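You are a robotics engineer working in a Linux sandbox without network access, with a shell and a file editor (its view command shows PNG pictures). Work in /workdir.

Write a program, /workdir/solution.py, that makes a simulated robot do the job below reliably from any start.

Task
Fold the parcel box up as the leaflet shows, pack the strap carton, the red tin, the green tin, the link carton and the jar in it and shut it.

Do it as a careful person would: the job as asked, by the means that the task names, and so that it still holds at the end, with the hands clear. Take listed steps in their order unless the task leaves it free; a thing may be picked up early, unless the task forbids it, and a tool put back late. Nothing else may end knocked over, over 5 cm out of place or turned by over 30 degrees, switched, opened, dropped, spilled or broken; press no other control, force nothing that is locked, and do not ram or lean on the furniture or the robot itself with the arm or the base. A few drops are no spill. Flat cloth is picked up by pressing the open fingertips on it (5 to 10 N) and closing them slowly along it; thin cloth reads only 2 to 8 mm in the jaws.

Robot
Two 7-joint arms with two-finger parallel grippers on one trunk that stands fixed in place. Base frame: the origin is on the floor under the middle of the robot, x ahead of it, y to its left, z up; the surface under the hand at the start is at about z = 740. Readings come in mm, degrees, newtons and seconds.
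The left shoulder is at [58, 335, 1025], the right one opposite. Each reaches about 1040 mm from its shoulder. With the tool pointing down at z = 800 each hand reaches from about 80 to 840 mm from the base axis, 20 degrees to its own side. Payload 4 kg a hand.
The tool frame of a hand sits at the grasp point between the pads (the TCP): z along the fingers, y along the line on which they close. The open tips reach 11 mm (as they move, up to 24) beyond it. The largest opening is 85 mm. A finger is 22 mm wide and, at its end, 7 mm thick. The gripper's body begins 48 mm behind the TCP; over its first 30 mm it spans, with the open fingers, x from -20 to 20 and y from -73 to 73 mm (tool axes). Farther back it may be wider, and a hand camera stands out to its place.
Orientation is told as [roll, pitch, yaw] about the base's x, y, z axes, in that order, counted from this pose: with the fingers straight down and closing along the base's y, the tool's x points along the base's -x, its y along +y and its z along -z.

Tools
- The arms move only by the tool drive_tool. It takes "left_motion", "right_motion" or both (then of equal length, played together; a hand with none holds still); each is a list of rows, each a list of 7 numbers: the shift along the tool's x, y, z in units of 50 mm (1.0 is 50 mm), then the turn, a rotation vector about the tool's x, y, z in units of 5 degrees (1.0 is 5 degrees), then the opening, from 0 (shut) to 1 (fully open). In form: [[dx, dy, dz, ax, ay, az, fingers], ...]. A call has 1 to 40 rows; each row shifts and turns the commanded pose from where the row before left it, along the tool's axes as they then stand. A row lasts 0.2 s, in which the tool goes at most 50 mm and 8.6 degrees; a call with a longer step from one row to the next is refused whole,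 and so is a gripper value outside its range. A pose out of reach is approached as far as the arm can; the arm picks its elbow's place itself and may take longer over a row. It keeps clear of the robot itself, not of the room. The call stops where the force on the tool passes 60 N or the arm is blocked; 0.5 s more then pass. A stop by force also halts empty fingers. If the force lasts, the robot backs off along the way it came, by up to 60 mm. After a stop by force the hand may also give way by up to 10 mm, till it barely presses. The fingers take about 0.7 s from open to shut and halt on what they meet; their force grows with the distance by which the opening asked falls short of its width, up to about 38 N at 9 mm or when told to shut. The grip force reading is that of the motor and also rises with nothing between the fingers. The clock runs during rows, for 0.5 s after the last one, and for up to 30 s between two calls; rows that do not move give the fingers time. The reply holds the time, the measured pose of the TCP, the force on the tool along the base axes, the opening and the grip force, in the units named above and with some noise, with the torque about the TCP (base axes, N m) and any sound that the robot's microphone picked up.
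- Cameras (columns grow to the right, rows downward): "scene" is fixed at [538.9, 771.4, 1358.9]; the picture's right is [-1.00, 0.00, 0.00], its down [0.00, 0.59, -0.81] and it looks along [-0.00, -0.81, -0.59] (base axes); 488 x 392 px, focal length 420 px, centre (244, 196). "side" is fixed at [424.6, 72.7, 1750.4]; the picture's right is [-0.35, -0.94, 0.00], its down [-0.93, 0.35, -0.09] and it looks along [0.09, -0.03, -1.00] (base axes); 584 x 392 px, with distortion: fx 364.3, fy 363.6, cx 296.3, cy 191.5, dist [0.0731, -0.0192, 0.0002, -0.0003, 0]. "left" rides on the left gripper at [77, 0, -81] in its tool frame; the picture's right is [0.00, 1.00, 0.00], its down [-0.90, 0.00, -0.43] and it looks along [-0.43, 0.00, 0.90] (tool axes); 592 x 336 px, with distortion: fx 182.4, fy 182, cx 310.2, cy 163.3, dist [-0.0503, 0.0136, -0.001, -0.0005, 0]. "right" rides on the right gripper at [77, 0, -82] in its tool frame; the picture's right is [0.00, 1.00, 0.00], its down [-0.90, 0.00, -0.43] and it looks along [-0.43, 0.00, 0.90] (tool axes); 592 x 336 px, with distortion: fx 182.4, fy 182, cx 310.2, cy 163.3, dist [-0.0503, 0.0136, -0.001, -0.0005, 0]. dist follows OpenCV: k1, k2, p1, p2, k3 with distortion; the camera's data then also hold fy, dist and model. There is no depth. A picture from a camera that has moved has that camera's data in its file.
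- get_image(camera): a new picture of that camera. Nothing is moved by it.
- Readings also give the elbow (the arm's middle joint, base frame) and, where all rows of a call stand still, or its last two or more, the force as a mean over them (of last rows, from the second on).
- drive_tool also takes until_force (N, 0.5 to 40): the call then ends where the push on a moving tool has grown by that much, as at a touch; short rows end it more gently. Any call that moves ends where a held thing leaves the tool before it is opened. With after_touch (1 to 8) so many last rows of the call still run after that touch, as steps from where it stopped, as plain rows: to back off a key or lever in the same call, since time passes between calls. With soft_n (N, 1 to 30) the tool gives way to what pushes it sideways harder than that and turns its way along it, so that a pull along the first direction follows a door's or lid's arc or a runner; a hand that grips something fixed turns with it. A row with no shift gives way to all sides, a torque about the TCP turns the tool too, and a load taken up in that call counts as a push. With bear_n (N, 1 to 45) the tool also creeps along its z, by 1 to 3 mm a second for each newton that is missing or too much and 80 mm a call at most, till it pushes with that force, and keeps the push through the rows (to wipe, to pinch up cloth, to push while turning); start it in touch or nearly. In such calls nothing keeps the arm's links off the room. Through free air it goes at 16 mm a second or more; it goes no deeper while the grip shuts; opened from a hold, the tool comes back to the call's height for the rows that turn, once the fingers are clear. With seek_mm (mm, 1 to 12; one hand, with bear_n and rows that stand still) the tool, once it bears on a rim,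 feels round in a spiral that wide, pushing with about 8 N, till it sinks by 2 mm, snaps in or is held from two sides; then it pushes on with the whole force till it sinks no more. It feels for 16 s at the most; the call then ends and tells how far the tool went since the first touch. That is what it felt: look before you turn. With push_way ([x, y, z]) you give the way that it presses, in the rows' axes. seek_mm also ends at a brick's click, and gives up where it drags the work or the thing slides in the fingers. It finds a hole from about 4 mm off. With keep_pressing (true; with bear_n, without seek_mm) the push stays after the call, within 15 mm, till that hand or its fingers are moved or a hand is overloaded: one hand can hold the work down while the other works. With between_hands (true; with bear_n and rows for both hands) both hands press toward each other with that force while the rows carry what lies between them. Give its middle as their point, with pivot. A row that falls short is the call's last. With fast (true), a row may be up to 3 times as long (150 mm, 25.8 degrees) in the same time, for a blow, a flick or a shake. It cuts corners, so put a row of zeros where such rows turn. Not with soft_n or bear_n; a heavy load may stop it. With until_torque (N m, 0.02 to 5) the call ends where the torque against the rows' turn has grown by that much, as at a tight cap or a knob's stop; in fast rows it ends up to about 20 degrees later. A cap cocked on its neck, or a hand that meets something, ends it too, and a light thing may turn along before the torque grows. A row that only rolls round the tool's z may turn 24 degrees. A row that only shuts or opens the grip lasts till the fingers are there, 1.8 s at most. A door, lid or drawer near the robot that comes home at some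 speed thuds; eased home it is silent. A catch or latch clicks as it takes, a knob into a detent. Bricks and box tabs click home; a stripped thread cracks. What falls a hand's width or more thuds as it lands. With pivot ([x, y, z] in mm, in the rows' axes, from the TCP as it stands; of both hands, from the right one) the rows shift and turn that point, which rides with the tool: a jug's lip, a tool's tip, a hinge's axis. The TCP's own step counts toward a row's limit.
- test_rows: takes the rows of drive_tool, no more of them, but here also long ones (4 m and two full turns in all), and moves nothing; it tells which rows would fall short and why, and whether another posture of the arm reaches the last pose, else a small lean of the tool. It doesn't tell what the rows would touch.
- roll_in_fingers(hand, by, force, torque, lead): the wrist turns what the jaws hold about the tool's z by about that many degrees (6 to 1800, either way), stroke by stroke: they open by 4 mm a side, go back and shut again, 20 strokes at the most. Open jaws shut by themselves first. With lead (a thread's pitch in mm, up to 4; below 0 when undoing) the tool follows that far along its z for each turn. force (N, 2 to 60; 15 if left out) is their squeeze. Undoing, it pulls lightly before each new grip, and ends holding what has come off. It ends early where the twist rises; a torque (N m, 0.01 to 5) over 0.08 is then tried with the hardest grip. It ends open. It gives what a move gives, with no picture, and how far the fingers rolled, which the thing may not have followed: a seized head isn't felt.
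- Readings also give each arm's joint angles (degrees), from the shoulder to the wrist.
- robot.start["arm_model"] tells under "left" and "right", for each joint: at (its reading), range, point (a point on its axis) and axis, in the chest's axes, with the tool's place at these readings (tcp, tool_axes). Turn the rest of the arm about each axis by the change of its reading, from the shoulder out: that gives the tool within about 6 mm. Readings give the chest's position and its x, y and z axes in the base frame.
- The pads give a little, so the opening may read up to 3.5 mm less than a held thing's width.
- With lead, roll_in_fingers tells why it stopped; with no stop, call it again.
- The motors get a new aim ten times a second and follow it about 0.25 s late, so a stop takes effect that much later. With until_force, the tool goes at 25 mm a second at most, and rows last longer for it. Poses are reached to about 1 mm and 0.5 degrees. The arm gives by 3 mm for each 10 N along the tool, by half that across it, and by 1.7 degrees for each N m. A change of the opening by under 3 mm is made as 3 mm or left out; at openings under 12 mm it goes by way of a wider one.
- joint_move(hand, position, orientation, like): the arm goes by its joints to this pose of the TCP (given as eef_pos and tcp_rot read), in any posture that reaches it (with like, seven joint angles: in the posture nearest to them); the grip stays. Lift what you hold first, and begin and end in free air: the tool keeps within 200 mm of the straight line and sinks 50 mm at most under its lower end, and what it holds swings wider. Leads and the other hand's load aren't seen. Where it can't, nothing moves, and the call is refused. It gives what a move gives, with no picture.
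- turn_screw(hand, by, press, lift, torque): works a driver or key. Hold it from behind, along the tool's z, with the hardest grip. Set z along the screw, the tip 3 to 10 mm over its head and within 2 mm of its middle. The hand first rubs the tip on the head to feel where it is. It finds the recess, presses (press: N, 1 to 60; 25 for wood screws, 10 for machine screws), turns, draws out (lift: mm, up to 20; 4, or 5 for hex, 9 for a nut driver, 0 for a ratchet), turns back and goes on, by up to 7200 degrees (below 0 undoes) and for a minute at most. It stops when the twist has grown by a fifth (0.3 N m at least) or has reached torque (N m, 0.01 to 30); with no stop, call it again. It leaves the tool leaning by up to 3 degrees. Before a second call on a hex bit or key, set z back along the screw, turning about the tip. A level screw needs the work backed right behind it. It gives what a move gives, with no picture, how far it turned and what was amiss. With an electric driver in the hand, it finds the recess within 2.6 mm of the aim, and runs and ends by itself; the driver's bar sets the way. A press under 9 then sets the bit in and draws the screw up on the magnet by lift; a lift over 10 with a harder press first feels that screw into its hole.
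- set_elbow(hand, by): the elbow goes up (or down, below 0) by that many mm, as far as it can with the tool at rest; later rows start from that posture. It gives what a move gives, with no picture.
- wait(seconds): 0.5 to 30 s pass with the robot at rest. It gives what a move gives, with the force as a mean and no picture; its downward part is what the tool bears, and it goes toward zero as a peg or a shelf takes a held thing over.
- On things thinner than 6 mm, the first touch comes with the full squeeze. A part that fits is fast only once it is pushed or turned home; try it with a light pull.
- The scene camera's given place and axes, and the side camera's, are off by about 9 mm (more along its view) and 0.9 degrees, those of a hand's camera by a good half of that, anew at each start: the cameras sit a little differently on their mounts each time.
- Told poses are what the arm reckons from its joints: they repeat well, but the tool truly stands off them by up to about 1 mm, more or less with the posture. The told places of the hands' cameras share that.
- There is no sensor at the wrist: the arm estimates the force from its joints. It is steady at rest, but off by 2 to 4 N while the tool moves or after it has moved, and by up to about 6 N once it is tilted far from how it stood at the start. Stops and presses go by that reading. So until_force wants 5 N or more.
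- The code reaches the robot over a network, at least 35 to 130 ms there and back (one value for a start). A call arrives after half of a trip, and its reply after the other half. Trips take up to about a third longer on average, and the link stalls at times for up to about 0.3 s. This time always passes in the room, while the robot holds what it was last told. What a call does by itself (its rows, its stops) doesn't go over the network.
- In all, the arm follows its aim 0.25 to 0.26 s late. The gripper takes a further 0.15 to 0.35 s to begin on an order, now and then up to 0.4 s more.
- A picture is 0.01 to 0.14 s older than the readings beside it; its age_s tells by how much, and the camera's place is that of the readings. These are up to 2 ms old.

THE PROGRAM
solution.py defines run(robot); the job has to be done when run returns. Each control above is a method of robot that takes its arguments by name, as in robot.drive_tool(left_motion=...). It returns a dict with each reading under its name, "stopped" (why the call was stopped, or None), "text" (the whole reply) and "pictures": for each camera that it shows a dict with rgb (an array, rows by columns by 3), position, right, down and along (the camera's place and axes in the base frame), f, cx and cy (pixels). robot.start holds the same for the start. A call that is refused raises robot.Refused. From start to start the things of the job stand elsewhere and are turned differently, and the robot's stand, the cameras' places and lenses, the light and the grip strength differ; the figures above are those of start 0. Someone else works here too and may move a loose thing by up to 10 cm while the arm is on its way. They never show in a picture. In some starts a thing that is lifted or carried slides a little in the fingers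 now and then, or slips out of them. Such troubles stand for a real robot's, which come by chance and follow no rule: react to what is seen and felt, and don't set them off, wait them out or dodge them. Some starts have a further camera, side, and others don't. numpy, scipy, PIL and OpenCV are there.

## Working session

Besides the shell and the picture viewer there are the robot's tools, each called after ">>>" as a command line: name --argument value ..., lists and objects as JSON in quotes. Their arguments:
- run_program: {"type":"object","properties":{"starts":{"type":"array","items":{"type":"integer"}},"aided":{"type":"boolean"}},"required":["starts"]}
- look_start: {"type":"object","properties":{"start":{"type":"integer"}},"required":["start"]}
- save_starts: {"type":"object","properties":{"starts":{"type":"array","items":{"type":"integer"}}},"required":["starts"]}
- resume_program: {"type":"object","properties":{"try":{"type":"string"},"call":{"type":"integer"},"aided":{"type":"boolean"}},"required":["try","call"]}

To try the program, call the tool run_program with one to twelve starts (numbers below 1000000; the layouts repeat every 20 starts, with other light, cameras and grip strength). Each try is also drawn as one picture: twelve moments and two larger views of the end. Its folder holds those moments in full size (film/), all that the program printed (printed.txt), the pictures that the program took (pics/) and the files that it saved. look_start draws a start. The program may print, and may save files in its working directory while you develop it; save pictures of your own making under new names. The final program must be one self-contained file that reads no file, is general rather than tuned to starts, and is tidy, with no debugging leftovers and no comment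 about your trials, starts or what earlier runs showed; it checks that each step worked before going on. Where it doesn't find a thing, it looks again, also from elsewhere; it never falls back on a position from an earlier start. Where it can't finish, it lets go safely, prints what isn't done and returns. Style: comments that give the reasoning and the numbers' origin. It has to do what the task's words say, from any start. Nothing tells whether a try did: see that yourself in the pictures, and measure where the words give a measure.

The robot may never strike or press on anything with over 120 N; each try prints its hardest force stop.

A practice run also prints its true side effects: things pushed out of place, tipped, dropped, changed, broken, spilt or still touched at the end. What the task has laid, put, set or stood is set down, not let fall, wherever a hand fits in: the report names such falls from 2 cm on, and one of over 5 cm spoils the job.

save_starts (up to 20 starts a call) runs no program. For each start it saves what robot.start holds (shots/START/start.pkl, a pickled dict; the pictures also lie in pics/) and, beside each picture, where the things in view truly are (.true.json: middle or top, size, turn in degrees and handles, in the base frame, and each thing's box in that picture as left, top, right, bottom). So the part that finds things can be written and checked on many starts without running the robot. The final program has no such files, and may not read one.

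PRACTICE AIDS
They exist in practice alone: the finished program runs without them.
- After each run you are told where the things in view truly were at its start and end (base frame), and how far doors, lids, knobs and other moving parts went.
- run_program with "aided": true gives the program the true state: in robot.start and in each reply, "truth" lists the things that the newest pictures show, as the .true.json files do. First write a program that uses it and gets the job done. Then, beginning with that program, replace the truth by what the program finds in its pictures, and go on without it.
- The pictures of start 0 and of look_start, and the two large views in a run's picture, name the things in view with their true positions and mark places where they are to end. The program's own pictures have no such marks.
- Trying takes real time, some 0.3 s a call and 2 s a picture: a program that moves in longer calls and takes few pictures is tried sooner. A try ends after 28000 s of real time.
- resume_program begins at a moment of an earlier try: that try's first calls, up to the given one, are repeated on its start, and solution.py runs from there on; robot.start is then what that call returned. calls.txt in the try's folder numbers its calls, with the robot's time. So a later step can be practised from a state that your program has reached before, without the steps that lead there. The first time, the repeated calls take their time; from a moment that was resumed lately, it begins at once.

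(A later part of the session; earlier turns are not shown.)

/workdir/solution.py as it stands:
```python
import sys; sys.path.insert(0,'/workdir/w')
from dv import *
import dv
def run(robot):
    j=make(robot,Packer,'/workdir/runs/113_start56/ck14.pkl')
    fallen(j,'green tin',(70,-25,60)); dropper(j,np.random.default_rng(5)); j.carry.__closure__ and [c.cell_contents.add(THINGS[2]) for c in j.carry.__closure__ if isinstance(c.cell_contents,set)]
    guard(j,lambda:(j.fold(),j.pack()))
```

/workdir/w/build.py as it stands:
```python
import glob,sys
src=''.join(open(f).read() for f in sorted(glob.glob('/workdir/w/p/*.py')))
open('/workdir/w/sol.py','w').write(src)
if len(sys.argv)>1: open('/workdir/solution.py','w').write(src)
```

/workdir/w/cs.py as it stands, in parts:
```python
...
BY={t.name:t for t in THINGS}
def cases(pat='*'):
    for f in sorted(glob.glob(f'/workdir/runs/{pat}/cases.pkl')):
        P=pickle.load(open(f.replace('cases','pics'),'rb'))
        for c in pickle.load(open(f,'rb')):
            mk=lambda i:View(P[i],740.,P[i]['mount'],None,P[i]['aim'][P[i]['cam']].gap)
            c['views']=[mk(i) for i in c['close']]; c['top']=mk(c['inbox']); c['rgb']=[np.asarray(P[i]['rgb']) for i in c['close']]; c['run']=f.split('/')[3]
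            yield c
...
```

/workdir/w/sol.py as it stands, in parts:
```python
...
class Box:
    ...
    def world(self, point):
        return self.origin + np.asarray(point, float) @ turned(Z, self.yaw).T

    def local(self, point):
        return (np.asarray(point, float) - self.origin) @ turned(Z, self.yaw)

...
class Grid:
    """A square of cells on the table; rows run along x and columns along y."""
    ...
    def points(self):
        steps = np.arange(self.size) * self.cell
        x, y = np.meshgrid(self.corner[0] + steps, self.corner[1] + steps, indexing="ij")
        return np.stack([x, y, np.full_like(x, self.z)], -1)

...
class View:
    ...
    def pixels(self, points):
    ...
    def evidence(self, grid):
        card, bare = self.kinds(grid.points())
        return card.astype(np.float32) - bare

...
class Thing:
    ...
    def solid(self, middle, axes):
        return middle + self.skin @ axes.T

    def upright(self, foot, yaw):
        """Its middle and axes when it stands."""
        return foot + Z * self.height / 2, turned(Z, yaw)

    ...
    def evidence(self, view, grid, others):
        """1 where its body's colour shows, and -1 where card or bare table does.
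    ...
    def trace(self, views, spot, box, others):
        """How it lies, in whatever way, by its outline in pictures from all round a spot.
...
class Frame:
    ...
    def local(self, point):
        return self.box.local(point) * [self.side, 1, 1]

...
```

```bash
cd /workdir/w; cat p/e_fold.py; ls /workdir/runs | tail -20 | tr '\n' ' '
```

```text
# ---------------------------------------------------------------------------------------------
# Folding.
# ---------------------------------------------------------------------------------------------
# A crease that is held at an angle for 6 s comes to rest at 0.6 of it.
SETTLE, KEEP = 6.5, 0.6
GIVE = 9.0                               # arms and card give: a crease bends that much less than asked
HALF_X, HALF_Y = 11.0, 7.0               # the shut fingertips' half size along the tool's x and y
STIFFNESS = 3.0                          # N for each mm that the tool is asked into a thing


def lowest(pose):
    """How far the fingertips' lowest corner lies under their middle."""
    return HALF_X * abs(pose.axes[2, 0]) + (HALF_Y + pose.gap / 2) * abs(pose.axes[2, 1])


def standing(pose):
    """The pose raised so that its lowest corner is where its middle was."""
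    return pose.but(Z * lowest(pose))


class Folder(Eyes):
    """The steps of the leaflet."""

    drawn = 0.0

    def attempt(self, what, step, *arguments, tries=TRIES):
        """Runs a step until it reports that it worked. After a hitch the box is looked at afresh."""
        self.doubts, self.outlooks, lost = {}, across(20), False
        for number in range(tries):
            try:
                if lost:
                    self.locate()
                    lost = False
                if step(*arguments, number):
                    return
            except (Hitch, self.rig.robot.Refused) as hitch:
                print(f"{what}: {hitch}")
                lost = True
        raise Hitch(f"{what} did not work")

    def begin(self, frame, waiting):
        """Takes the working hand to where it waits, clear of the place that the other will hold."""
        self.withdraw(frame.other)
        self.travel(frame.hand, waiting)

    def hold(self, hand, pose, force, bias=(0, 0, 0), height=None):
        """Sets a hand on the card and presses. bias loads it against the push that is to come."""
        pose = standing(pose)
        self.travel(hand, pose.but(Z * 5), height)
        self.rig.move(hand, pose.but(-Z * force / STIFFNESS), step=3, still=3)
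        # A leaning hand is softer, so the rest of the way goes by the force that the first part gave.
        scale = force / max(self.rig.force(hand)[2], force / 2)
        self.rig.move(hand, pose.but(bias - Z * scale * force / STIFFNESS), step=3, still=2)
        if self.rig.force(hand)[2] < 0.4 * force:
            raise Hitch("the holding hand found nothing to press on")
        self.drawn = float(np.linalg.norm(bias))     # till that push comes, the card has gone along

    def reaching_lean(self, frame, x, y):
        """The least lean toward its own side with which a hand reaches a spot on the table."""
        return next((tilt for tilt in range(0, 22, 2)
                     if self.rig.span(frame.hand, frame.pose(x, y, 0, 0, (tilt, 0))) < FARTHEST), 22)

    def pusher(self, frame, crease, outward, lean=0.0, flank=False):
        """Poses of the shut fingers by where their face is: how far out from a crease, and how high.

        The face is a finger's back, which takes least room but has a ledge 6 mm from the tip, or
        else the flat flank. The fingers lean in a little, so that this face meets the table.
        """
        camera = outward if flank else 0 if outward % 180 else frame.ahead

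        def at(out, z):
            x, y, _ = np.array([*crease, 0]) + level(outward) * (out + (HALF_X if flank else HALF_Y))
            return standing(frame.pose(x, y, z, camera, (1, outward + 180), (lean, 0)))
        return at

    def lift_edge(self, hand, at, depth, way, push, number):
        """Lifts a flat panel's edge along a way, given as (out, z, share of the push), and lets it down again.

        No finger gets under 3 mm card, but friction lifts an edge that is pushed inward, with push N.
        Tells whether the edge was still felt at the top.
        """
        outward, start = at(1, 0).tip - at(0, 0).tip, depth + self.drawn + 6 + 3 * (number % 3)
        self.travel(hand, at(start + 2, 6))
        self.rig.move(hand, at(start, -5), step=3, still=1)
        self.rig.move(hand, at(depth - 12, -5), step=4, still=2)
        preload = 12 * float(np.clip((push + 2 * number) / max(self.rig.force(hand) @ outward, 1), 1, push / 11))
        self.rig.move(hand, at(depth - preload, -4), step=4, still=1)
        self.rig.move(hand, *[at(out - preload * share, z) for out, z, share in way], step=4.5, still=1)
        felt = self.rig.lag(hand) @ outward > 2.5
        self.rig.wait(4)
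        top = way[-1][1]
        self.rig.move(hand, at(depth - 6, top + 4), at(depth + 14, top - 4), step=10)
        return felt

    def bend_panel(self, hand, at, depth, angle):
        """Gets under a panel that stands off the table, bends it to an angle and lets it set."""
        arm, scale = 0.72 * depth, depth / WALL
        self.rig.move(hand, at(depth + 8, 5), step=12)
        self.rig.move(hand, at(depth - 2, 6), at(30.5 * scale, 17 * scale), at(15.5 * scale, 25 * scale),
                      *[at(arm * cosd(a) - 1.5 * sind(a), 1.5 + arm * sind(a) + 1.5 * cosd(a))
                        for a in np.linspace(90, angle, 6)], step=4.5)
        self.rig.wait(SETTLE)
        self.rig.move(hand, at(0, depth), at(20, depth + 15), step=10)

    def crease(self, hand, name, at, depth, angle, number):
        """Folds a side, a wing or the flap while the other hand holds."""
        self.doubts[name] = (0, 120)
        if self.box.angles.get(name, 0) < 15:
            # Lifted to about 50 degrees, it springs back to about 25. The flap has the longest crease.
            self.lift_edge(hand, at, depth, [(depth * cosd(a), 0.3 + (depth - 7) * sind(a) + min(a / 3, 2), 1 - a / 120)
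                                             for a in range(4, 49, 4)], 24 if name == "flap" else 19, number)
        else:
            self.travel(hand, at(depth + 8, depth))
        self.bend_panel(hand, at, depth, angle)
        self.box.angles[name] = KEEP * (angle - GIVE)

    def freest(self, frame, spots):
        """The first of some spots for the fingers that has room around it, else the one with most."""
        room = self.room.clearance([frame.point(*spot) for spot in spots])
        return spots[int(np.argmax(np.minimum(room, 30)))]

    def hold_across(self, frame, x, y, bias=0.0):
        """The other hand presses with two fingertips, so that the card can't turn, leaning out of the way."""
        self.hold(frame.other, frame.pose(x, y, CARD, 0, (25, 180), gap=51), 34, bias * level(frame.way(0)))

    def fold_side(self, side, number):
        """Beyond about 140 degrees the ears meet the flat walls and bend back, so the side stops there."""
        if number:                                   # something may have been put in the fingers' way
            self.map_room()
        frame, name = Frame(self.box, side), ("side", side)
        _, y = self.freest(frame, [(165, y) for y in (0, -15, 15, -30, 30, -45, 45)])
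        self.begin(frame, frame.pose(175, y, 130, frame.ahead))
        self.hold_across(frame, -45, y)
        self.crease(frame.hand, name, self.pusher(frame, (SIDE_X, y), 0), WALL, 160, number)
        self.doubts.update({(ear, side): (-45, 6) for ear in ("front ear", "back ear")})
        self.locate()
        return self.box.angles[name] > 75

    def fold_ears(self, side, number):
        """The ears stand upright on the side; the fingers sweep each of them round, inward.

        They push low down and flat on: higher up they would tip the side in and jam the ear on the card.
        """
        frame = Frame(self.box, side)
        names = {-1: ("front ear", side), 1: ("back ear", side)}
        self.doubts = {**{name: (-45, 120) for name in names.values()}, ("side", side): (60, 105)}
        self.begin(frame, frame.pose(175, 0, 130, frame.ahead))
        self.hold_across(frame, -45, 0)
        for end, name in names.items():
            now = self.box.angles.get(name, 0)
            if now > 70:
                continue

            def at(a, z=8.0):
                along, behind = np.array([-sind(a), end * cosd(a)]), np.array([cosd(a), end * sind(a)])
                x, y = [SIDE_X, end * EAR_Y] + 36 * along + (HALF_X + CARD / 2) * behind
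                return frame.pose(x, y, z, end * max(a, 0) + 180 * (end * sind(frame.ahead) < 0))
            first = min(now, -15) - 25               # the side's fold leaves the ears bent outward
            self.travel(frame.hand, at(first, 60), 70)
            self.descend(frame.hand, at(first))
            self.rig.move(frame.hand, *[at(a) for a in np.linspace(first, 145, 20)], step=9)
            self.rig.wait(SETTLE)
            self.rig.move(frame.hand, *[at(a) for a in range(130, 69, -15)], at(70, 70), step=12)
            self.box.angles[name] = 87
        # The ears' sweep leaves the side leaning out; it stays where it is pushed, within a few degrees.
        square = self.pusher(frame, (SIDE_X, 0), 0)
        self.travel(frame.hand, square(25, 28), 70)
        self.rig.move(frame.hand, square(-0.5, 28), step=4, still=4)
        self.rig.move(frame.hand, square(25, 28), step=12)
        self.locate()
        return min(self.box.angles[name] for name in names.values()) > 65

    def plan_slide(self, ideal, spots, supported):
        """The best place near the ideal x to which the box slides without touching anything.

        spots need room for the fingers there, and the supported points must be on the table.
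        """
        box, room = self.box, self.room
        rim = box.carry(RIM_PANEL, RIM_PLACE)
        rim = box.local(rim[rim[:, 2] < self.table + 30][::3])
        askew = wrap(2 * (box.yaw + 90)) / 2
        options = []
        for turn in np.linspace(0, -askew, 1 + int(abs(askew) / 4)):
            for dx in range(-200, 201, 10):
                for dy in range(-140, 141, 20):
                    goal = box.but(shift=(dx, dy), turn=turn)
                    cost = (abs(goal.origin[0] - ideal) + 0.5 * abs(goal.origin[1]) + 3 * abs(askew + turn)
                            + 0.15 * np.hypot(dx, dy) + 20 * bool(dx or dy or turn)
                            + 20 * max(0, 15 - room.inside(goal.world([*supported, *spots])).min())
                            + 10 * max(0, 30 - room.clearance(goal.world(spots)).min())
                            + 2 * max(0, 35 - room.clearance(goal.world(rim)).min()))
                    options.append((cost, dx, dy, turn))
        # What already lies close to the card may stay so, but mustn't come closer.
        least = np.minimum(room.clearance(box.world(rim)) - 2, 8)
        for _, dx, dy, turn in sorted(options):
            way = [box.but(shift=(dx * t, dy * t), turn=turn * t).world(rim) for t in np.linspace(1, 0, 12, False)]
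            if all(np.all(room.clearance(points) >= least) for points in way):
                return box.but(shift=(dx, dy), turn=turn)
        return box

    def slide(self, ideal, spots, supported):
        """Takes the box by a side wall and slides it to where the next steps are in reach."""
        self.map_room()
        goal = self.plan_slide(ideal, np.array(spots, float), np.array(supported, float))
        start, turn = self.box, goal.yaw - self.box.yaw
        if np.linalg.norm(goal.origin - start.origin) < 5 and abs(turn) < 2:
            return True

        def frame(hand, t):
            return Frame.of(start.but(shift=(goal.origin - start.origin) * t, turn=turn * t), hand)

        def merit(hand, y):
            """The outer finger needs room all the way; the hand on the box's side reaches best."""
            room = self.room.clearance([frame(hand, t).point(SIDE_X + 20, y) for t in np.linspace(0, 1, 12)])
            return min(room.min(), 26) + 0.02 * (SIGN[hand] * (start.origin[1] + goal.origin[1]) / 2 - abs(y - 10))
        hand, y = max(((hand, y) for hand in HANDS for y in (10, -20, 35)), key=lambda choice: merit(*choice))

        def grip(t, z=22.0, gap=0.0):
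            return frame(hand, t).pose(SIDE_X, y, z, frame(hand, t).ahead, gap=gap)
        self.withdraw(OTHER[hand])
        self.travel(hand, grip(0, 60, 36))
        self.descend(hand, grip(0, gap=36))
        self.rig.move(hand, grip(0), still=4)
        self.rig.move(hand, *[grip(t) for t in np.linspace(0.2, 1, 5)], step=10, still=1)
        self.rig.move(hand, grip(1, gap=30), still=4)
        self.box = goal
        self.locate()
        return np.linalg.norm(self.box.origin - goal.origin) < 20

    def facing(self):
        """Whether the front wall is toward the robot."""
        return sind(self.box.yaw) < 0

    def place_for_front(self, number):
        return self.slide(440 if self.facing() else 490, [(0, -182, 0)],
                          [(x, y, 0) for x in (-80, 80) for y in (-145, 110)]) or number

    def place_for_lid(self, number):
        return self.slide(410 if self.facing() else 560, [(-153, 189, 0), (153, 189, 0), (-40, 292, 0), (40, 292, 0)],
                          [(x, y, 0) for x in (-100, 100) for y in (-60, 260)]) or number

    def roll_front(self, frame):
        """Rolls the front wall, its top and the inner wall over the ears, and stays on the inner wall."""
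        hand, lean = frame.hand, self.reaching_lean(frame, 0, -180)
        at = self.pusher(frame, (0, -BASE_Y), 270, lean, flank=True)
        self.begin(frame, at(105, 130))
        self.hold(frame.other, frame.pose(-15, 52, CARD, -30, (30, 150)), 30, -10 * level(frame.way(90)))
        if self.box.angles.get("front", 0) < 25:
            # A first lift curls the card, so that its edge then meets the fingers 15 mm from their tip.
            curl = [(90, 12, 1), (86, 26, 1), (79, 34, 0.8), (71, 41, 0.7)]
            if not any(self.lift_edge(hand, at, -FRONT_EDGE - BASE_Y, curl, 19, number) for number in range(3)):
                raise Hitch("the card's edge did not come up")
            self.rig.move(hand, at(98, 1), step=12)
            # The edge then rides on the fingers' face, up and over. Pushed lower down, the front
            # wall would go past upright and lever the sides apart.
            way = [at(88 * cosd(a) - 12, 88 * sind(a) - 4.5 - a / 12) for a in np.linspace(4, 75, 13)]
            way += [at(-8, 78), at(-26, 76), at(-40, 64)]
        else:
            # Once it has been rolled and let go, it stays curled, with its edge some 65 mm up.
            self.travel(hand, at(75, 50))
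            way = [at(35, 58), at(10, 64), at(-12, 64), at(-30, 58)]
        self.rig.move(hand, *way, standing(frame.pose(0, -33, 47, 270, (max(12, lean), 0))), step=5)
        here = self.rig.aim[frame.other]
        self.rig.move(frame.other, here.but(8 * level(frame.way(90)) - 14 * here.axes[:, 2]), step=20)
        self.rig.move(frame.other, here.but(-60 * level(frame.way(0)) + 120 * Z))

    def lock_front(self, frame):
        """One hand squeezes both walls together, which sets the tabs over their slots; the other presses."""
        def pinch(y, z, gap):
            return frame.pose(-62, y, z, 180, (12, 180), gap=gap)

        def finger(x, y, z):
            return frame.pose(x, y, z, 270, (12, 0))
        # The inner finger first comes down close to the fold, which squares the narrow top and pushes
        # the ears down. Else the inner wall would bend over them and leave the tabs too high.
        self.travel(frame.other, pinch(-65.5, 62, 23))
        self.rig.move(frame.other, pinch(-65.5, 36, 23), step=3, still=2)
        self.rig.move(frame.hand, finger(0, -28, 36), finger(0, -26, 19), step=4)
        # The squeeze needs the lever of the wall's edge, and follows that edge down its arc.
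        self.rig.move(frame.other, pinch(-62, 50, 30), pinch(-53, 50, 54), pinch(-53, 20, 54), step=8)
        self.rig.move(frame.other, pinch(-56, 14, 43), pinch(-59, 9, 32), pinch(-61, 8, 25), step=2, still=1)
        # The tabs may dig into the base on their way. With the base held down, the rising grip draws them clear.
        self.rig.move(frame.hand, finger(0, -22, 12), finger(0, -22, -9), step=6)
        self.rig.move(frame.other, pinch(-64, 9, 14), pinch(-65, 9, 0), step=2, still=4)
        for z in (14, 19, 24, 29):
            if self.rig.gap(frame.other) > 12.5:
                self.rig.move(frame.other, pinch(-65, z, 0), step=2, still=5)
        self.rig.move(frame.other, pinch(-65, 9, 0), step=3)
        self.rig.move(frame.hand, finger(0, -24, 80), finger(35, -64, 80), step=15)
        self.hold(frame.hand, finger(35, -64, 47), 35, height=80)
        self.rig.move(frame.other, pinch(-65, 2, 0), step=3)
        self.rig.move(frame.other, pinch(-65, 9, 40), still=5)
        self.rig.move(frame.other, pinch(-65, 110, 40))

    def fold_front(self, number):
        if number and self.box.angles.get("front", 0) < 25:
            self.place_for_front(number)
        frame = Frame.of(self.box, self.nearer_hand(-120))
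        self.doubts = {"front": (0, 90)}
        pressed = self.box.angles.get("front", 0) > 80
        if pressed:                                  # it stands, but a tab has not been heard to take
            self.withdraw(frame.other)
            for x in (58, -58):
                self.hold(frame.hand, frame.pose(x, -64, 46, 0), 38, height=70)
                self.lift(frame.hand)
        else:
            self.rig.clicks = 0
            self.roll_front(frame)
            self.lock_front(frame)
            self.box.angles["front"] = 90 if self.rig.clicks else 50
        self.locate()
        return self.box.angles["front"] > 80 and (self.rig.clicks >= 2 or pressed)

    def fold_wing(self, side, number):
        if number:
            self.place_for_lid(number)
        frame, name = Frame(self.box, side), ("wing", side)
        self.outlooks = across(150)
        _, y = self.freest(frame, [(153, y) for y in (189, 178, 200, 168, 210)])
        self.begin(frame, frame.pose(165, y, 130, frame.ahead))
        self.hold_across(frame, -30, y, 5)
        self.crease(frame.hand, name, self.pusher(frame, (WING_X, y), 0), TUCK, 162 + 3 * number, number)
        self.locate()
        return self.box.angles[name] > 84

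    def lid_frame(self):
        """The frame of the hand that is nearer to the flap, and where along the flap it works."""
        frame = Frame.of(self.box, self.nearer_hand(FLAP_Y))
        x = next((x for x in (0, 20, 40) if not self.reaching_lean(frame, x, 292)), 55)
        return frame, x, self.reaching_lean(frame, x, 292)

    def fold_flap(self, number):
        """The flap is left short of square: its spring against the front wall keeps the lid shut."""
        if number:
            self.place_for_lid(number)
        frame, x, lean = self.lid_frame()
        at = self.pusher(frame, (x, FLAP_Y), 90, lean, flank=True)
        self.outlooks = across(FLAP_Y + 60 * sind(self.box.yaw))     # the camera then stands over the crease
        self.begin(frame, at(TUCK + 7, 130))
        self.hold(frame.other, frame.pose(x - 10, 145, CARD, 20, (30, 200)), 42, 8 * level(frame.way(90)))
        self.crease(frame.hand, "flap", at, TUCK, 114 + 2 * number, number)
        self.locate()
        return self.box.angles["flap"] > 58

    def hold_front(self, frame):
        """The other hand grips the front wall, so that the box can neither turn nor tip."""
        grip = frame.pose(-55, -65.5, 18, 180, (12, 180))
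        self.travel(frame.other, grip.but(Z * 44, gap=36))
        self.descend(frame.other, grip.but(gap=36))
        self.rig.move(frame.other, grip, still=5)
        self.rig.move(frame.other, grip.but(-3 * Z))

    def hold_corner(self, frame):
        """The other hand presses on a front corner, where the lid and its wings pass it."""
        self.hold(frame.other, frame.pose(-110, -61, 40.5, 180, (20, 180)), 22)

    @staticmethod
    def on_lid(back, lid, out=LID):
        """y and z of the point on the lid's outer face that lies out mm from its crease."""
        both = back + lid
        return (BASE_Y + WALL * cosd(back) + out * cosd(both) + CARD / 2 * sind(both),
                CARD / 2 + WALL * sind(back) + out * sind(both) - CARD / 2 * cosd(both))

    def swing_lid(self, frame, x, lean, lid):
        """Pushes the back wall upright and the lid on to an angle, lets both set and eases off."""
        def at(y, z):
            # The camera's side of the fingers is straight for 70 mm, so the lid's edge slides along it.
            return frame.pose(x, y + HALF_X, z, 90, (1.5, 270), (lean, 0))
        now = self.box.angles["back"], self.box.angles["lid"]
        y, z = self.on_lid(*now)
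        self.travel(frame.hand, at(min(y + 28, 252), max(z - 40, 8)))
        # The fingers rise faster than the lid's edge: friction then pulls the lid straight, not crooked.
        way = [at(y, z - below) for back, below in zip(np.linspace(now[0], 90, 7), np.linspace(36, 10, 7))
               for y, z in [self.on_lid(back, now[1] + 6)] if z - below > 8]
        over = [at(*self.on_lid(90, a, 116)) for a in (25, 45, lid) if now[1] + 10 < a <= lid]
        self.rig.move(frame.hand, *way, *over, step=8)
        self.rig.wait(SETTLE)
        self.box.angles.update(back=KEEP * 90, lid=KEEP * lid)
        away = [at(*self.on_lid(back, KEEP * lid, 116)) for back in (85, 70, 55, 42)]
        self.rig.move(frame.hand, *over[-2::-1], *away, away[-1].but(z=self.table + self.ceiling), step=10)

    def raise_back(self, number):
        """Lifts the lid by its flap, which creases the back wall, then pushes that wall upright."""
        self.doubts = {"back": (0, 90), "lid": (-9, 60)}
        frame, x, lean = self.lid_frame()
        self.begin(frame, frame.pose(x, FLAP_Y, self.ceiling, 0, (lean, 0)))
        self.hold_front(frame)
        self.ceiling = 215.0
        if self.box.angles.get("back", 0) < 12:
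            def pinch(a, gap, out=0.0, up=0.0):
                y, z = self.on_lid(a, 0)
                return frame.pose(x, y + out, z + 14 + up, 0, (a / 3, 270), (lean, 0), gap=gap)
            self.travel(frame.hand, pinch(0, 46, 4, 40))
            self.descend(frame.hand, pinch(0, 46, 4))
            self.rig.move(frame.hand, pinch(0, 0), still=4)
            self.rig.move(frame.hand, *[pinch(a, 0) for a in range(5, 46, 5)], step=10)
            self.rig.wait(SETTLE)
            self.rig.move(frame.hand, *[pinch(a, 0) for a in (38, 31, 24)], step=10)
            self.rig.move(frame.hand, pinch(24, 46), still=4)
            self.rig.move(frame.hand, pinch(24, 46, 4, 60), step=15)
            self.box.angles.update(back=18, lid=0)
        self.swing_lid(frame, x, lean, 0)
        self.locate()
        return self.box.angles["back"] > 35

    def fold(self):
        for side in SIDES:
            self.attempt("folding a side", self.fold_side, side)
        for side in SIDES[::-1]:
            self.attempt("folding two ears", self.fold_ears, side)
        self.attempt("sliding the box", self.place_for_front)
        self.attempt("folding the front", self.fold_front)
        self.attempt("sliding the box", self.place_for_lid)
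        for side in SIDES:
            self.attempt("folding a wing", self.fold_wing, side)
        self.attempt("folding the flap", self.fold_flap)
        self.attempt("raising the back wall", self.raise_back)
114_start60 114_start61 114_start62 114_start63 114_start64 114_start65 114_start66 114_start67 115_start66 116_start66 117_start66 118_start66 119_start66 120_start66 121_start60 122_start60 123_start66 124_start56 125_start56 126_start56 
```

```bash
cd /workdir/w; python3 build.py; ./lp | cut -c1-200 | tail -70; cat ed.py; ls /workdir/runs/*/cases.pkl | tr '\n' ' '
```

```text
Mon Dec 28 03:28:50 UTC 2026
STEP 14 call 481 t=1186 packing the green tin []
  trace pic7+6 spot [ 89.9 -29.4] true [ 88.4 -25.5  28. ] tilt 88 err [-0.1 -1.1  1.5] tilt 86
 HITCH there was no room for the fingers 
  trace pic22+6 spot [ 52.4 -23.9] true [ 54.4 -22.9  15. ] tilt 180 err [-0.7  1.9  0.9] tilt 2
  seize right [ 56.1 -20.1  13.9] cam -45 lean [ 21.2 -21.2] w 51 room 4
 HITCH a finger came down on something 
  trace pic37+6 spot [ 53.8 -24. ] true [ 54.2 -22.8  15. ] tilt 180 err [-0.7  1.9  0.7] tilt 2
  seize right [ 55.9 -20.1  13.7] cam -45 lean [ 21.2 -21.2] w 51 room 4
 HITCH a finger came down on something 
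  trace pic52+6 spot [ 53.5 -24. ] true [ 53.9 -22.8  15. ] tilt 180 err [-0.6  1.7  0. ] tilt 3
  seize right [ 55.8 -19.9  13. ] cam -45 lean [ 21.2 -21.2] w 51 room 5
 HITCH a finger came down on something 
  trace pic67+6 spot [ 53.8 -23.9] true [ 54.  -22.9  15. ] tilt 180 err [-1.   1.5  0.7] tilt 3
  seize right [ 54.9 -28.3  13.7] cam 30 lean [26. 15.] w 51 room 4
  bring [ 0.  15.  14.  50.9] gap 51 room 13
  inbox pic74 False off [0.9 5.1] 0 tilt 180
  trace pic82+6 spot [51.4 30.1] true [50.9 30.1 15. ] tilt 180 err [0.8 0.7 0.1] tilt 1
STEP 15 call 716 t=1752 packing the link carton []
  find [ 451.9 -458.9] 30 err [2.9 4.1] 2 tilt 0 z 0
  seize right [365.9  22.9   5. ] cam 28 lean [0. 0.] w 28 room 186
  bring [ 0.  0.  5. 28.] gap 28 room 5
  DROP link carton side 0
  trace pic98+6 spot [ 85.8 -18.4] true [ 86.3 -14.5  12. ] tilt 0 err [0.4 0.6 3.6] tilt 6
  seize right [ 85.7 -14.1  13.6] cam 85 lean [ -2.5 -29.9] w 44 room 5
 HITCH a finger came down on something 
  trace pic113+6 spot [ 85.1 -16.2] true [ 85.7 -14.6  12. ] tilt 0 err [-0.2  0.2  2.8] tilt 3
  seize left [ 85.5 -14.8  12.8] cam -95 lean [ -1.4 -14.9] w 43 room 5
  bring [ 0.   0.  12.1 43. ] gap 42 room 3
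  inbox pic120 True off [-4.7  5.6] 90 tilt 0
STEP 16 call 821 t=1987 packing the jar []
  find [ 321.2 -364.8] 0 err [1.2 0.2] 0 tilt 0 z 0
  seize right [241.9 -30.7  14. ] cam 0 lean [0. 0.] w 33 room 70
  bring [180.   0.  14.  33.] gap 33 room 5
  DROP jar on -12
  trace pic132+6 spot [-72.6   3.6] true [-68.9  -0.3  39. ] tilt 14 None
 HITCH it was not found 
 HITCH it was not found 
 HITCH it was not found 
 HITCH it was not found 
 HITCH it was not found 
 HITCH it was not found 
 HITCH it was not found 
 HITCH it was not found 
 HITCH it was not found 
 HITCH it was not found 
 HITCH it was not found 
FAILED packing the jar did not work
END 4117.9
packing the jar: it was not found
packing the jar: it was not found
packing the jar: it was not found
packing the jar: it was not found
packing the jar: it was not found
packing the jar: it was not found
packing the jar: it was not found
FAILED packing the jar did not work
def path(f): return '/workdir/w/p/'+f+('' if f.endswith('.py') else '.py')
def sub(f,a,b,n=None):
    s=open(path(f)).read(); assert a in s,(f,a); open(path(f),'w').write(s.replace(a,b))
def block(f,a,z,new):
    s=open(path(f)).read(); i=s.index(a); j=s.index(z,i+1) if z else len(s); open(path(f),'w').write(s[:i]+new+s[j:])
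/workdir/runs/109_start57/cases.pkl /workdir/runs/110_start57/cases.pkl /workdir/runs/111_start56/cases.pkl /workdir/runs/112_start56/cases.pkl /workdir/runs/113_start56/cases.pkl /workdir/runs/124_start56/cases.pkl /workdir/runs/125_start56/cases.pkl /workdir/runs/126_start56/cases.pkl 
```

```bash
cd /workdir/w; cat > tc.py <<'F'
from cs import *
from multiprocessing import Pool
def one(c):
    th=BY[c['name']]; t=c['truth']; others=c.get('others') or []
    r=th.trace(c['views'],c['spot'],c['box'],others)
    d=np.linalg.norm((c['spot']-t['centre'])[:2])
    return f"{c['run']} {c['name']:13s} d{d:4.0f} true {c['box'].local(t['centre'])} tilt {t['tilt']} -> "+(f"err {r[0]-t['centre']} tilt {np.degrees(np.arccos(abs(r[1][2,2]))):.0f}" if r else 'None')
if __name__=='__main__':
    C=[c for c in cases(sys.argv[1] if len(sys.argv)>1 else '*') if len(sys.argv)<3 or c['name']==sys.argv[2]]
    for c in C: del c['rgb'],c['top']
    with Pool(4) as p:
        for l in p.imap(one,C): print(l)
F
nproc; time python3 tc.py '*' jar
```

```text
2multiprocessing.pool.RemoteTraceback: 
"""
Traceback (most recent call last):
  File "/workdir/w/tc.py", line 5, in one
    r=th.trace(c['views'],c['spot'],c['box'],others)
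                          ~^^^^^^^^
KeyError: 'spot'
"""

The above exception was the direct cause of the following exception:

Traceback (most recent call last):
  File "/workdir/w/tc.py", line 12, in <module>
    for l in p.imap(one,C): print(l)
             ~~~~~~^^^^^^^
KeyError: 'spot'

real	0m3.502s
user	0m2.660s
sys	0m0.938s
```

```bash
cd /workdir/w; python3 - <<'F'
from cs import *
for c in cases():
    print(c['run'],c['name'],list(c.keys())[:8], len(c['views']), c['box'].local(c['truth']['centre']), c['truth']['tilt'])
F
```

```text
109_start57 link carton ['name', 'truth', 'inbox', 'close', 'at', 'packed', 'box', 'views'] 6 [  47.7 -106.6   21. ] 90
109_start57 jar ['name', 'truth', 'inbox', 'close', 'at', 'packed', 'box', 'views'] 6 [-29.4 -23.7  36. ] 0
110_start57 red tin ['name', 'truth', 'inbox', 'close', 'at', 'packed', 'box', 'views'] 6 [-47.9 -40.5  46. ] 34
110_start57 green tin ['name', 'truth', 'inbox', 'close', 'at', 'packed', 'box', 'views'] 6 [122.  -31.3  25. ] 88
110_start57 link carton ['name', 'truth', 'inbox', 'close', 'at', 'packed', 'box', 'views'] 6 [  40.8 -113.7    9. ] 180
110_start57 jar ['name', 'truth', 'inbox', 'close', 'at', 'packed', 'box', 'views'] 6 [ 86.2 -24.2  19. ] 88
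111_start56 green tin ['name', 'truth', 'close', 'inbox', 'spot', 'others', 'box', 'packed'] 6 [143.4  48.   25. ] 88
112_start56 strap carton ['name', 'truth', 'close', 'inbox', 'spot', 'others', 'box', 'packed'] 6 [-68.   -6.4  35. ] 28
112_start56 red tin ['name', 'truth', 'close', 'inbox', 'spot', 'others', 'box', 'packed'] 6 [-33.1 -39.3  46. ] 33
112_start56 green tin ['name', 'truth', 'close', 'inbox', 'spot', 'others', 'box', 'packed'] 6 [ 97.9 -40.5  57. ] 2
112_start56 link carton ['name', 'truth', 'close', 'inbox', 'spot', 'others', 'box', 'packed'] 6 [ 88.5 -17.1  17. ] 90
112_start56 link carton ['name', 'truth', 'close', 'inbox', 'spot', 'others', 'box', 'packed'] 6 [ 53.3 -30.3  17. ] 90
112_start56 link carton ['name', 'truth', 'close', 'inbox', 'spot', 'others', 'box', 'packed'] 6 [ 53.4 -24.   17. ] 90
112_start56 link carton ['name', 'truth', 'close', 'inbox', 'spot', 'others', 'box', 'packed'] 6 [ 52.6 -25.9  17. ] 90
113_start56 strap carton ['name', 'truth', 'close', 'inbox', 'spot', 'others', 'box', 'packed'] 6 [-78.  -25.5  38. ] 32
113_start56 red tin ['name', 'truth', 'close', 'inbox', 'spot', 'others', 'box', 'packed'] 6 [-30.9 -10.8  34. ] 0
113_start56 green tin ['name', 'truth', 'close', 'inbox', 'spot', 'others', 'box', 'packed'] 6 [ 88.3 -24.5  28. ] 88
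113_start56 green tin ['name', 'truth', 'close', 'inbox', 'spot', 'others', 'box', 'packed'] 6 [ 88.5 -23.8  28. ] 88
113_start56 green tin ['name', 'truth', 'close', 'inbox', 'spot', 'others', 'box', 'packed'] 6 [ 88.2 -23.7  28. ] 88
113_start56 green tin ['name', 'truth', 'close', 'inbox', 'spot', 'others', 'box', 'packed'] 6 [ 87.7 -23.2  28. ] 88
113_start56 green tin ['name', 'truth', 'close', 'inbox', 'spot', 'others', 'box', 'packed'] 6 [ 88. -23.  28.] 88
124_start56 green tin ['name', 'truth', 'close', 'inbox', 'spot', 'others', 'box', 'packed'] 6 [ 88.4 -25.5  28. ] 88
124_start56 green tin ['name', 'truth', 'close', 'inbox', 'spot', 'others', 'box', 'packed'] 6 [ 88.6 -23.4  28. ] 88
124_start56 green tin ['name', 'truth', 'close', 'inbox', 'spot', 'others', 'box', 'packed'] 6 [ 87.9 -23.7  28. ] 88
124_start56 green tin ['name', 'truth', 'close', 'inbox', 'spot', 'others', 'box', 'packed'] 6 [ 87.9 -24.3  28. ] 88
124_start56 green tin ['name', 'truth', 'close', 'inbox', 'spot', 'others', 'box', 'packed'] 6 [ 88.3 -24.5  28. ] 88
124_start56 green tin ['name', 'truth', 'close', 'inbox', 'spot', 'others', 'box', 'packed'] 6 [ 88.6 -24.7  28. ] 88
125_start56 green tin ['name', 'truth', 'close', 'inbox', 'spot', 'others', 'box', 'packed'] 6 [ 88.4 -25.5  28. ] 88
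125_start56 green tin ['name', 'truth', 'close', 'inbox', 'spot', 'others', 'box', 'packed'] 6 [ 84.5 -30.9  28. ] 88
125_start56 green tin ['name', 'truth', 'close', 'inbox', 'spot', 'others', 'box', 'packed'] 6 [ 83.8 -32.7  28. ] 88
125_start56 green tin ['name', 'truth', 'close', 'inbox', 'spot', 'others', 'box', 'packed'] 6 [ 75.1 -34.8  28. ] 88
125_start56 green tin ['name', 'truth', 'close', 'inbox', 'spot', 'others', 'box', 'packed'] 6 [ 59.4 -28.9  28. ] 88
125_start56 green tin ['name', 'truth', 'close', 'inbox', 'spot', 'others', 'box', 'packed'] 6 [56.1 -4.9 28. ] 88
126_start56 green tin ['name', 'truth', 'close', 'inbox', 'spot', 'others', 'box', 'packed'] 6 [ 88.4 -25.5  28. ] 88
126_start56 green tin ['name', 'truth', 'close', 'inbox', 'spot', 'others', 'box', 'packed'] 6 [ 54.4 -22.9  15. ] 180
126_start56 green tin ['name', 'truth', 'close', 'inbox', 'spot', 'others', 'box', 'packed'] 6 [ 54.2 -22.8  15. ] 180
126_start56 green tin ['name', 'truth', 'close', 'inbox', 'spot', 'others', 'box', 'packed'] 6 [ 53.9 -22.8  15. ] 180
126_start56 green tin ['name', 'truth', 'close', 'inbox', 'spot', 'others', 'box', 'packed'] 6 [ 54.  -22.9  15. ] 180
126_start56 green tin ['name', 'truth', 'close', 'inbox', 'spot', 'others', 'box', 'packed'] 6 [50.9 30.1 15. ] 180
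126_start56 link carton ['name', 'truth', 'close', 'inbox', 'spot', 'others', 'box', 'packed'] 6 [ 86.3 -14.5  12. ] 0
126_start56 link carton ['name', 'truth', 'close', 'inbox', 'spot', 'others', 'box', 'packed'] 6 [ 85.7 -14.6  12. ] 0
126_start56 jar ['name', 'truth', 'close', 'inbox', 'spot', 'others', 'box', 'packed'] 6 [-68.9  -0.3  39. ] 14
```

```bash
cd /workdir/w; cat > jv.py <<'F'
from cs import *
rows=[]
for c in cases(sys.argv[1] if len(sys.argv)>1 else '*'):
    if c['name']!='jar': continue
    th=BY['jar']; others=c.get('others') or [c['box'].world(v) if not isinstance(v,tuple) else BY[k if isinstance(k,str) else k.name].solid(*BY[k if isinstance(k,str) else k.name].upright(*v)) for k,v in c['packed'].items()]
    a=[];b=[]
    for v,rgb in zip(c['views'],c['rgb']):
        g=Grid(np.array([*c['truth']['centre']]),54,0.6); p=g.points(); uv=v.pixels(p).astype(np.float32)
        a.append(cv2.remap(rgb,uv[...,0],uv[...,1],cv2.INTER_LINEAR))
        try: e=th.evidence(v,g,c['box'],others)
        except TypeError: e=th.evidence(v,g,others)
        b.append(np.repeat(((e+1)*127)[...,None],3,-1).astype(np.uint8))
    pad=lambda x:np.hstack(x+[x[0]*0]*(6-len(x)))
    rows+=[pad(a),pad(b)]
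cv2.imwrite('a.png',np.vstack(rows)[...,::-1])
F
python3 jv.py
```

```text
(no output)
```

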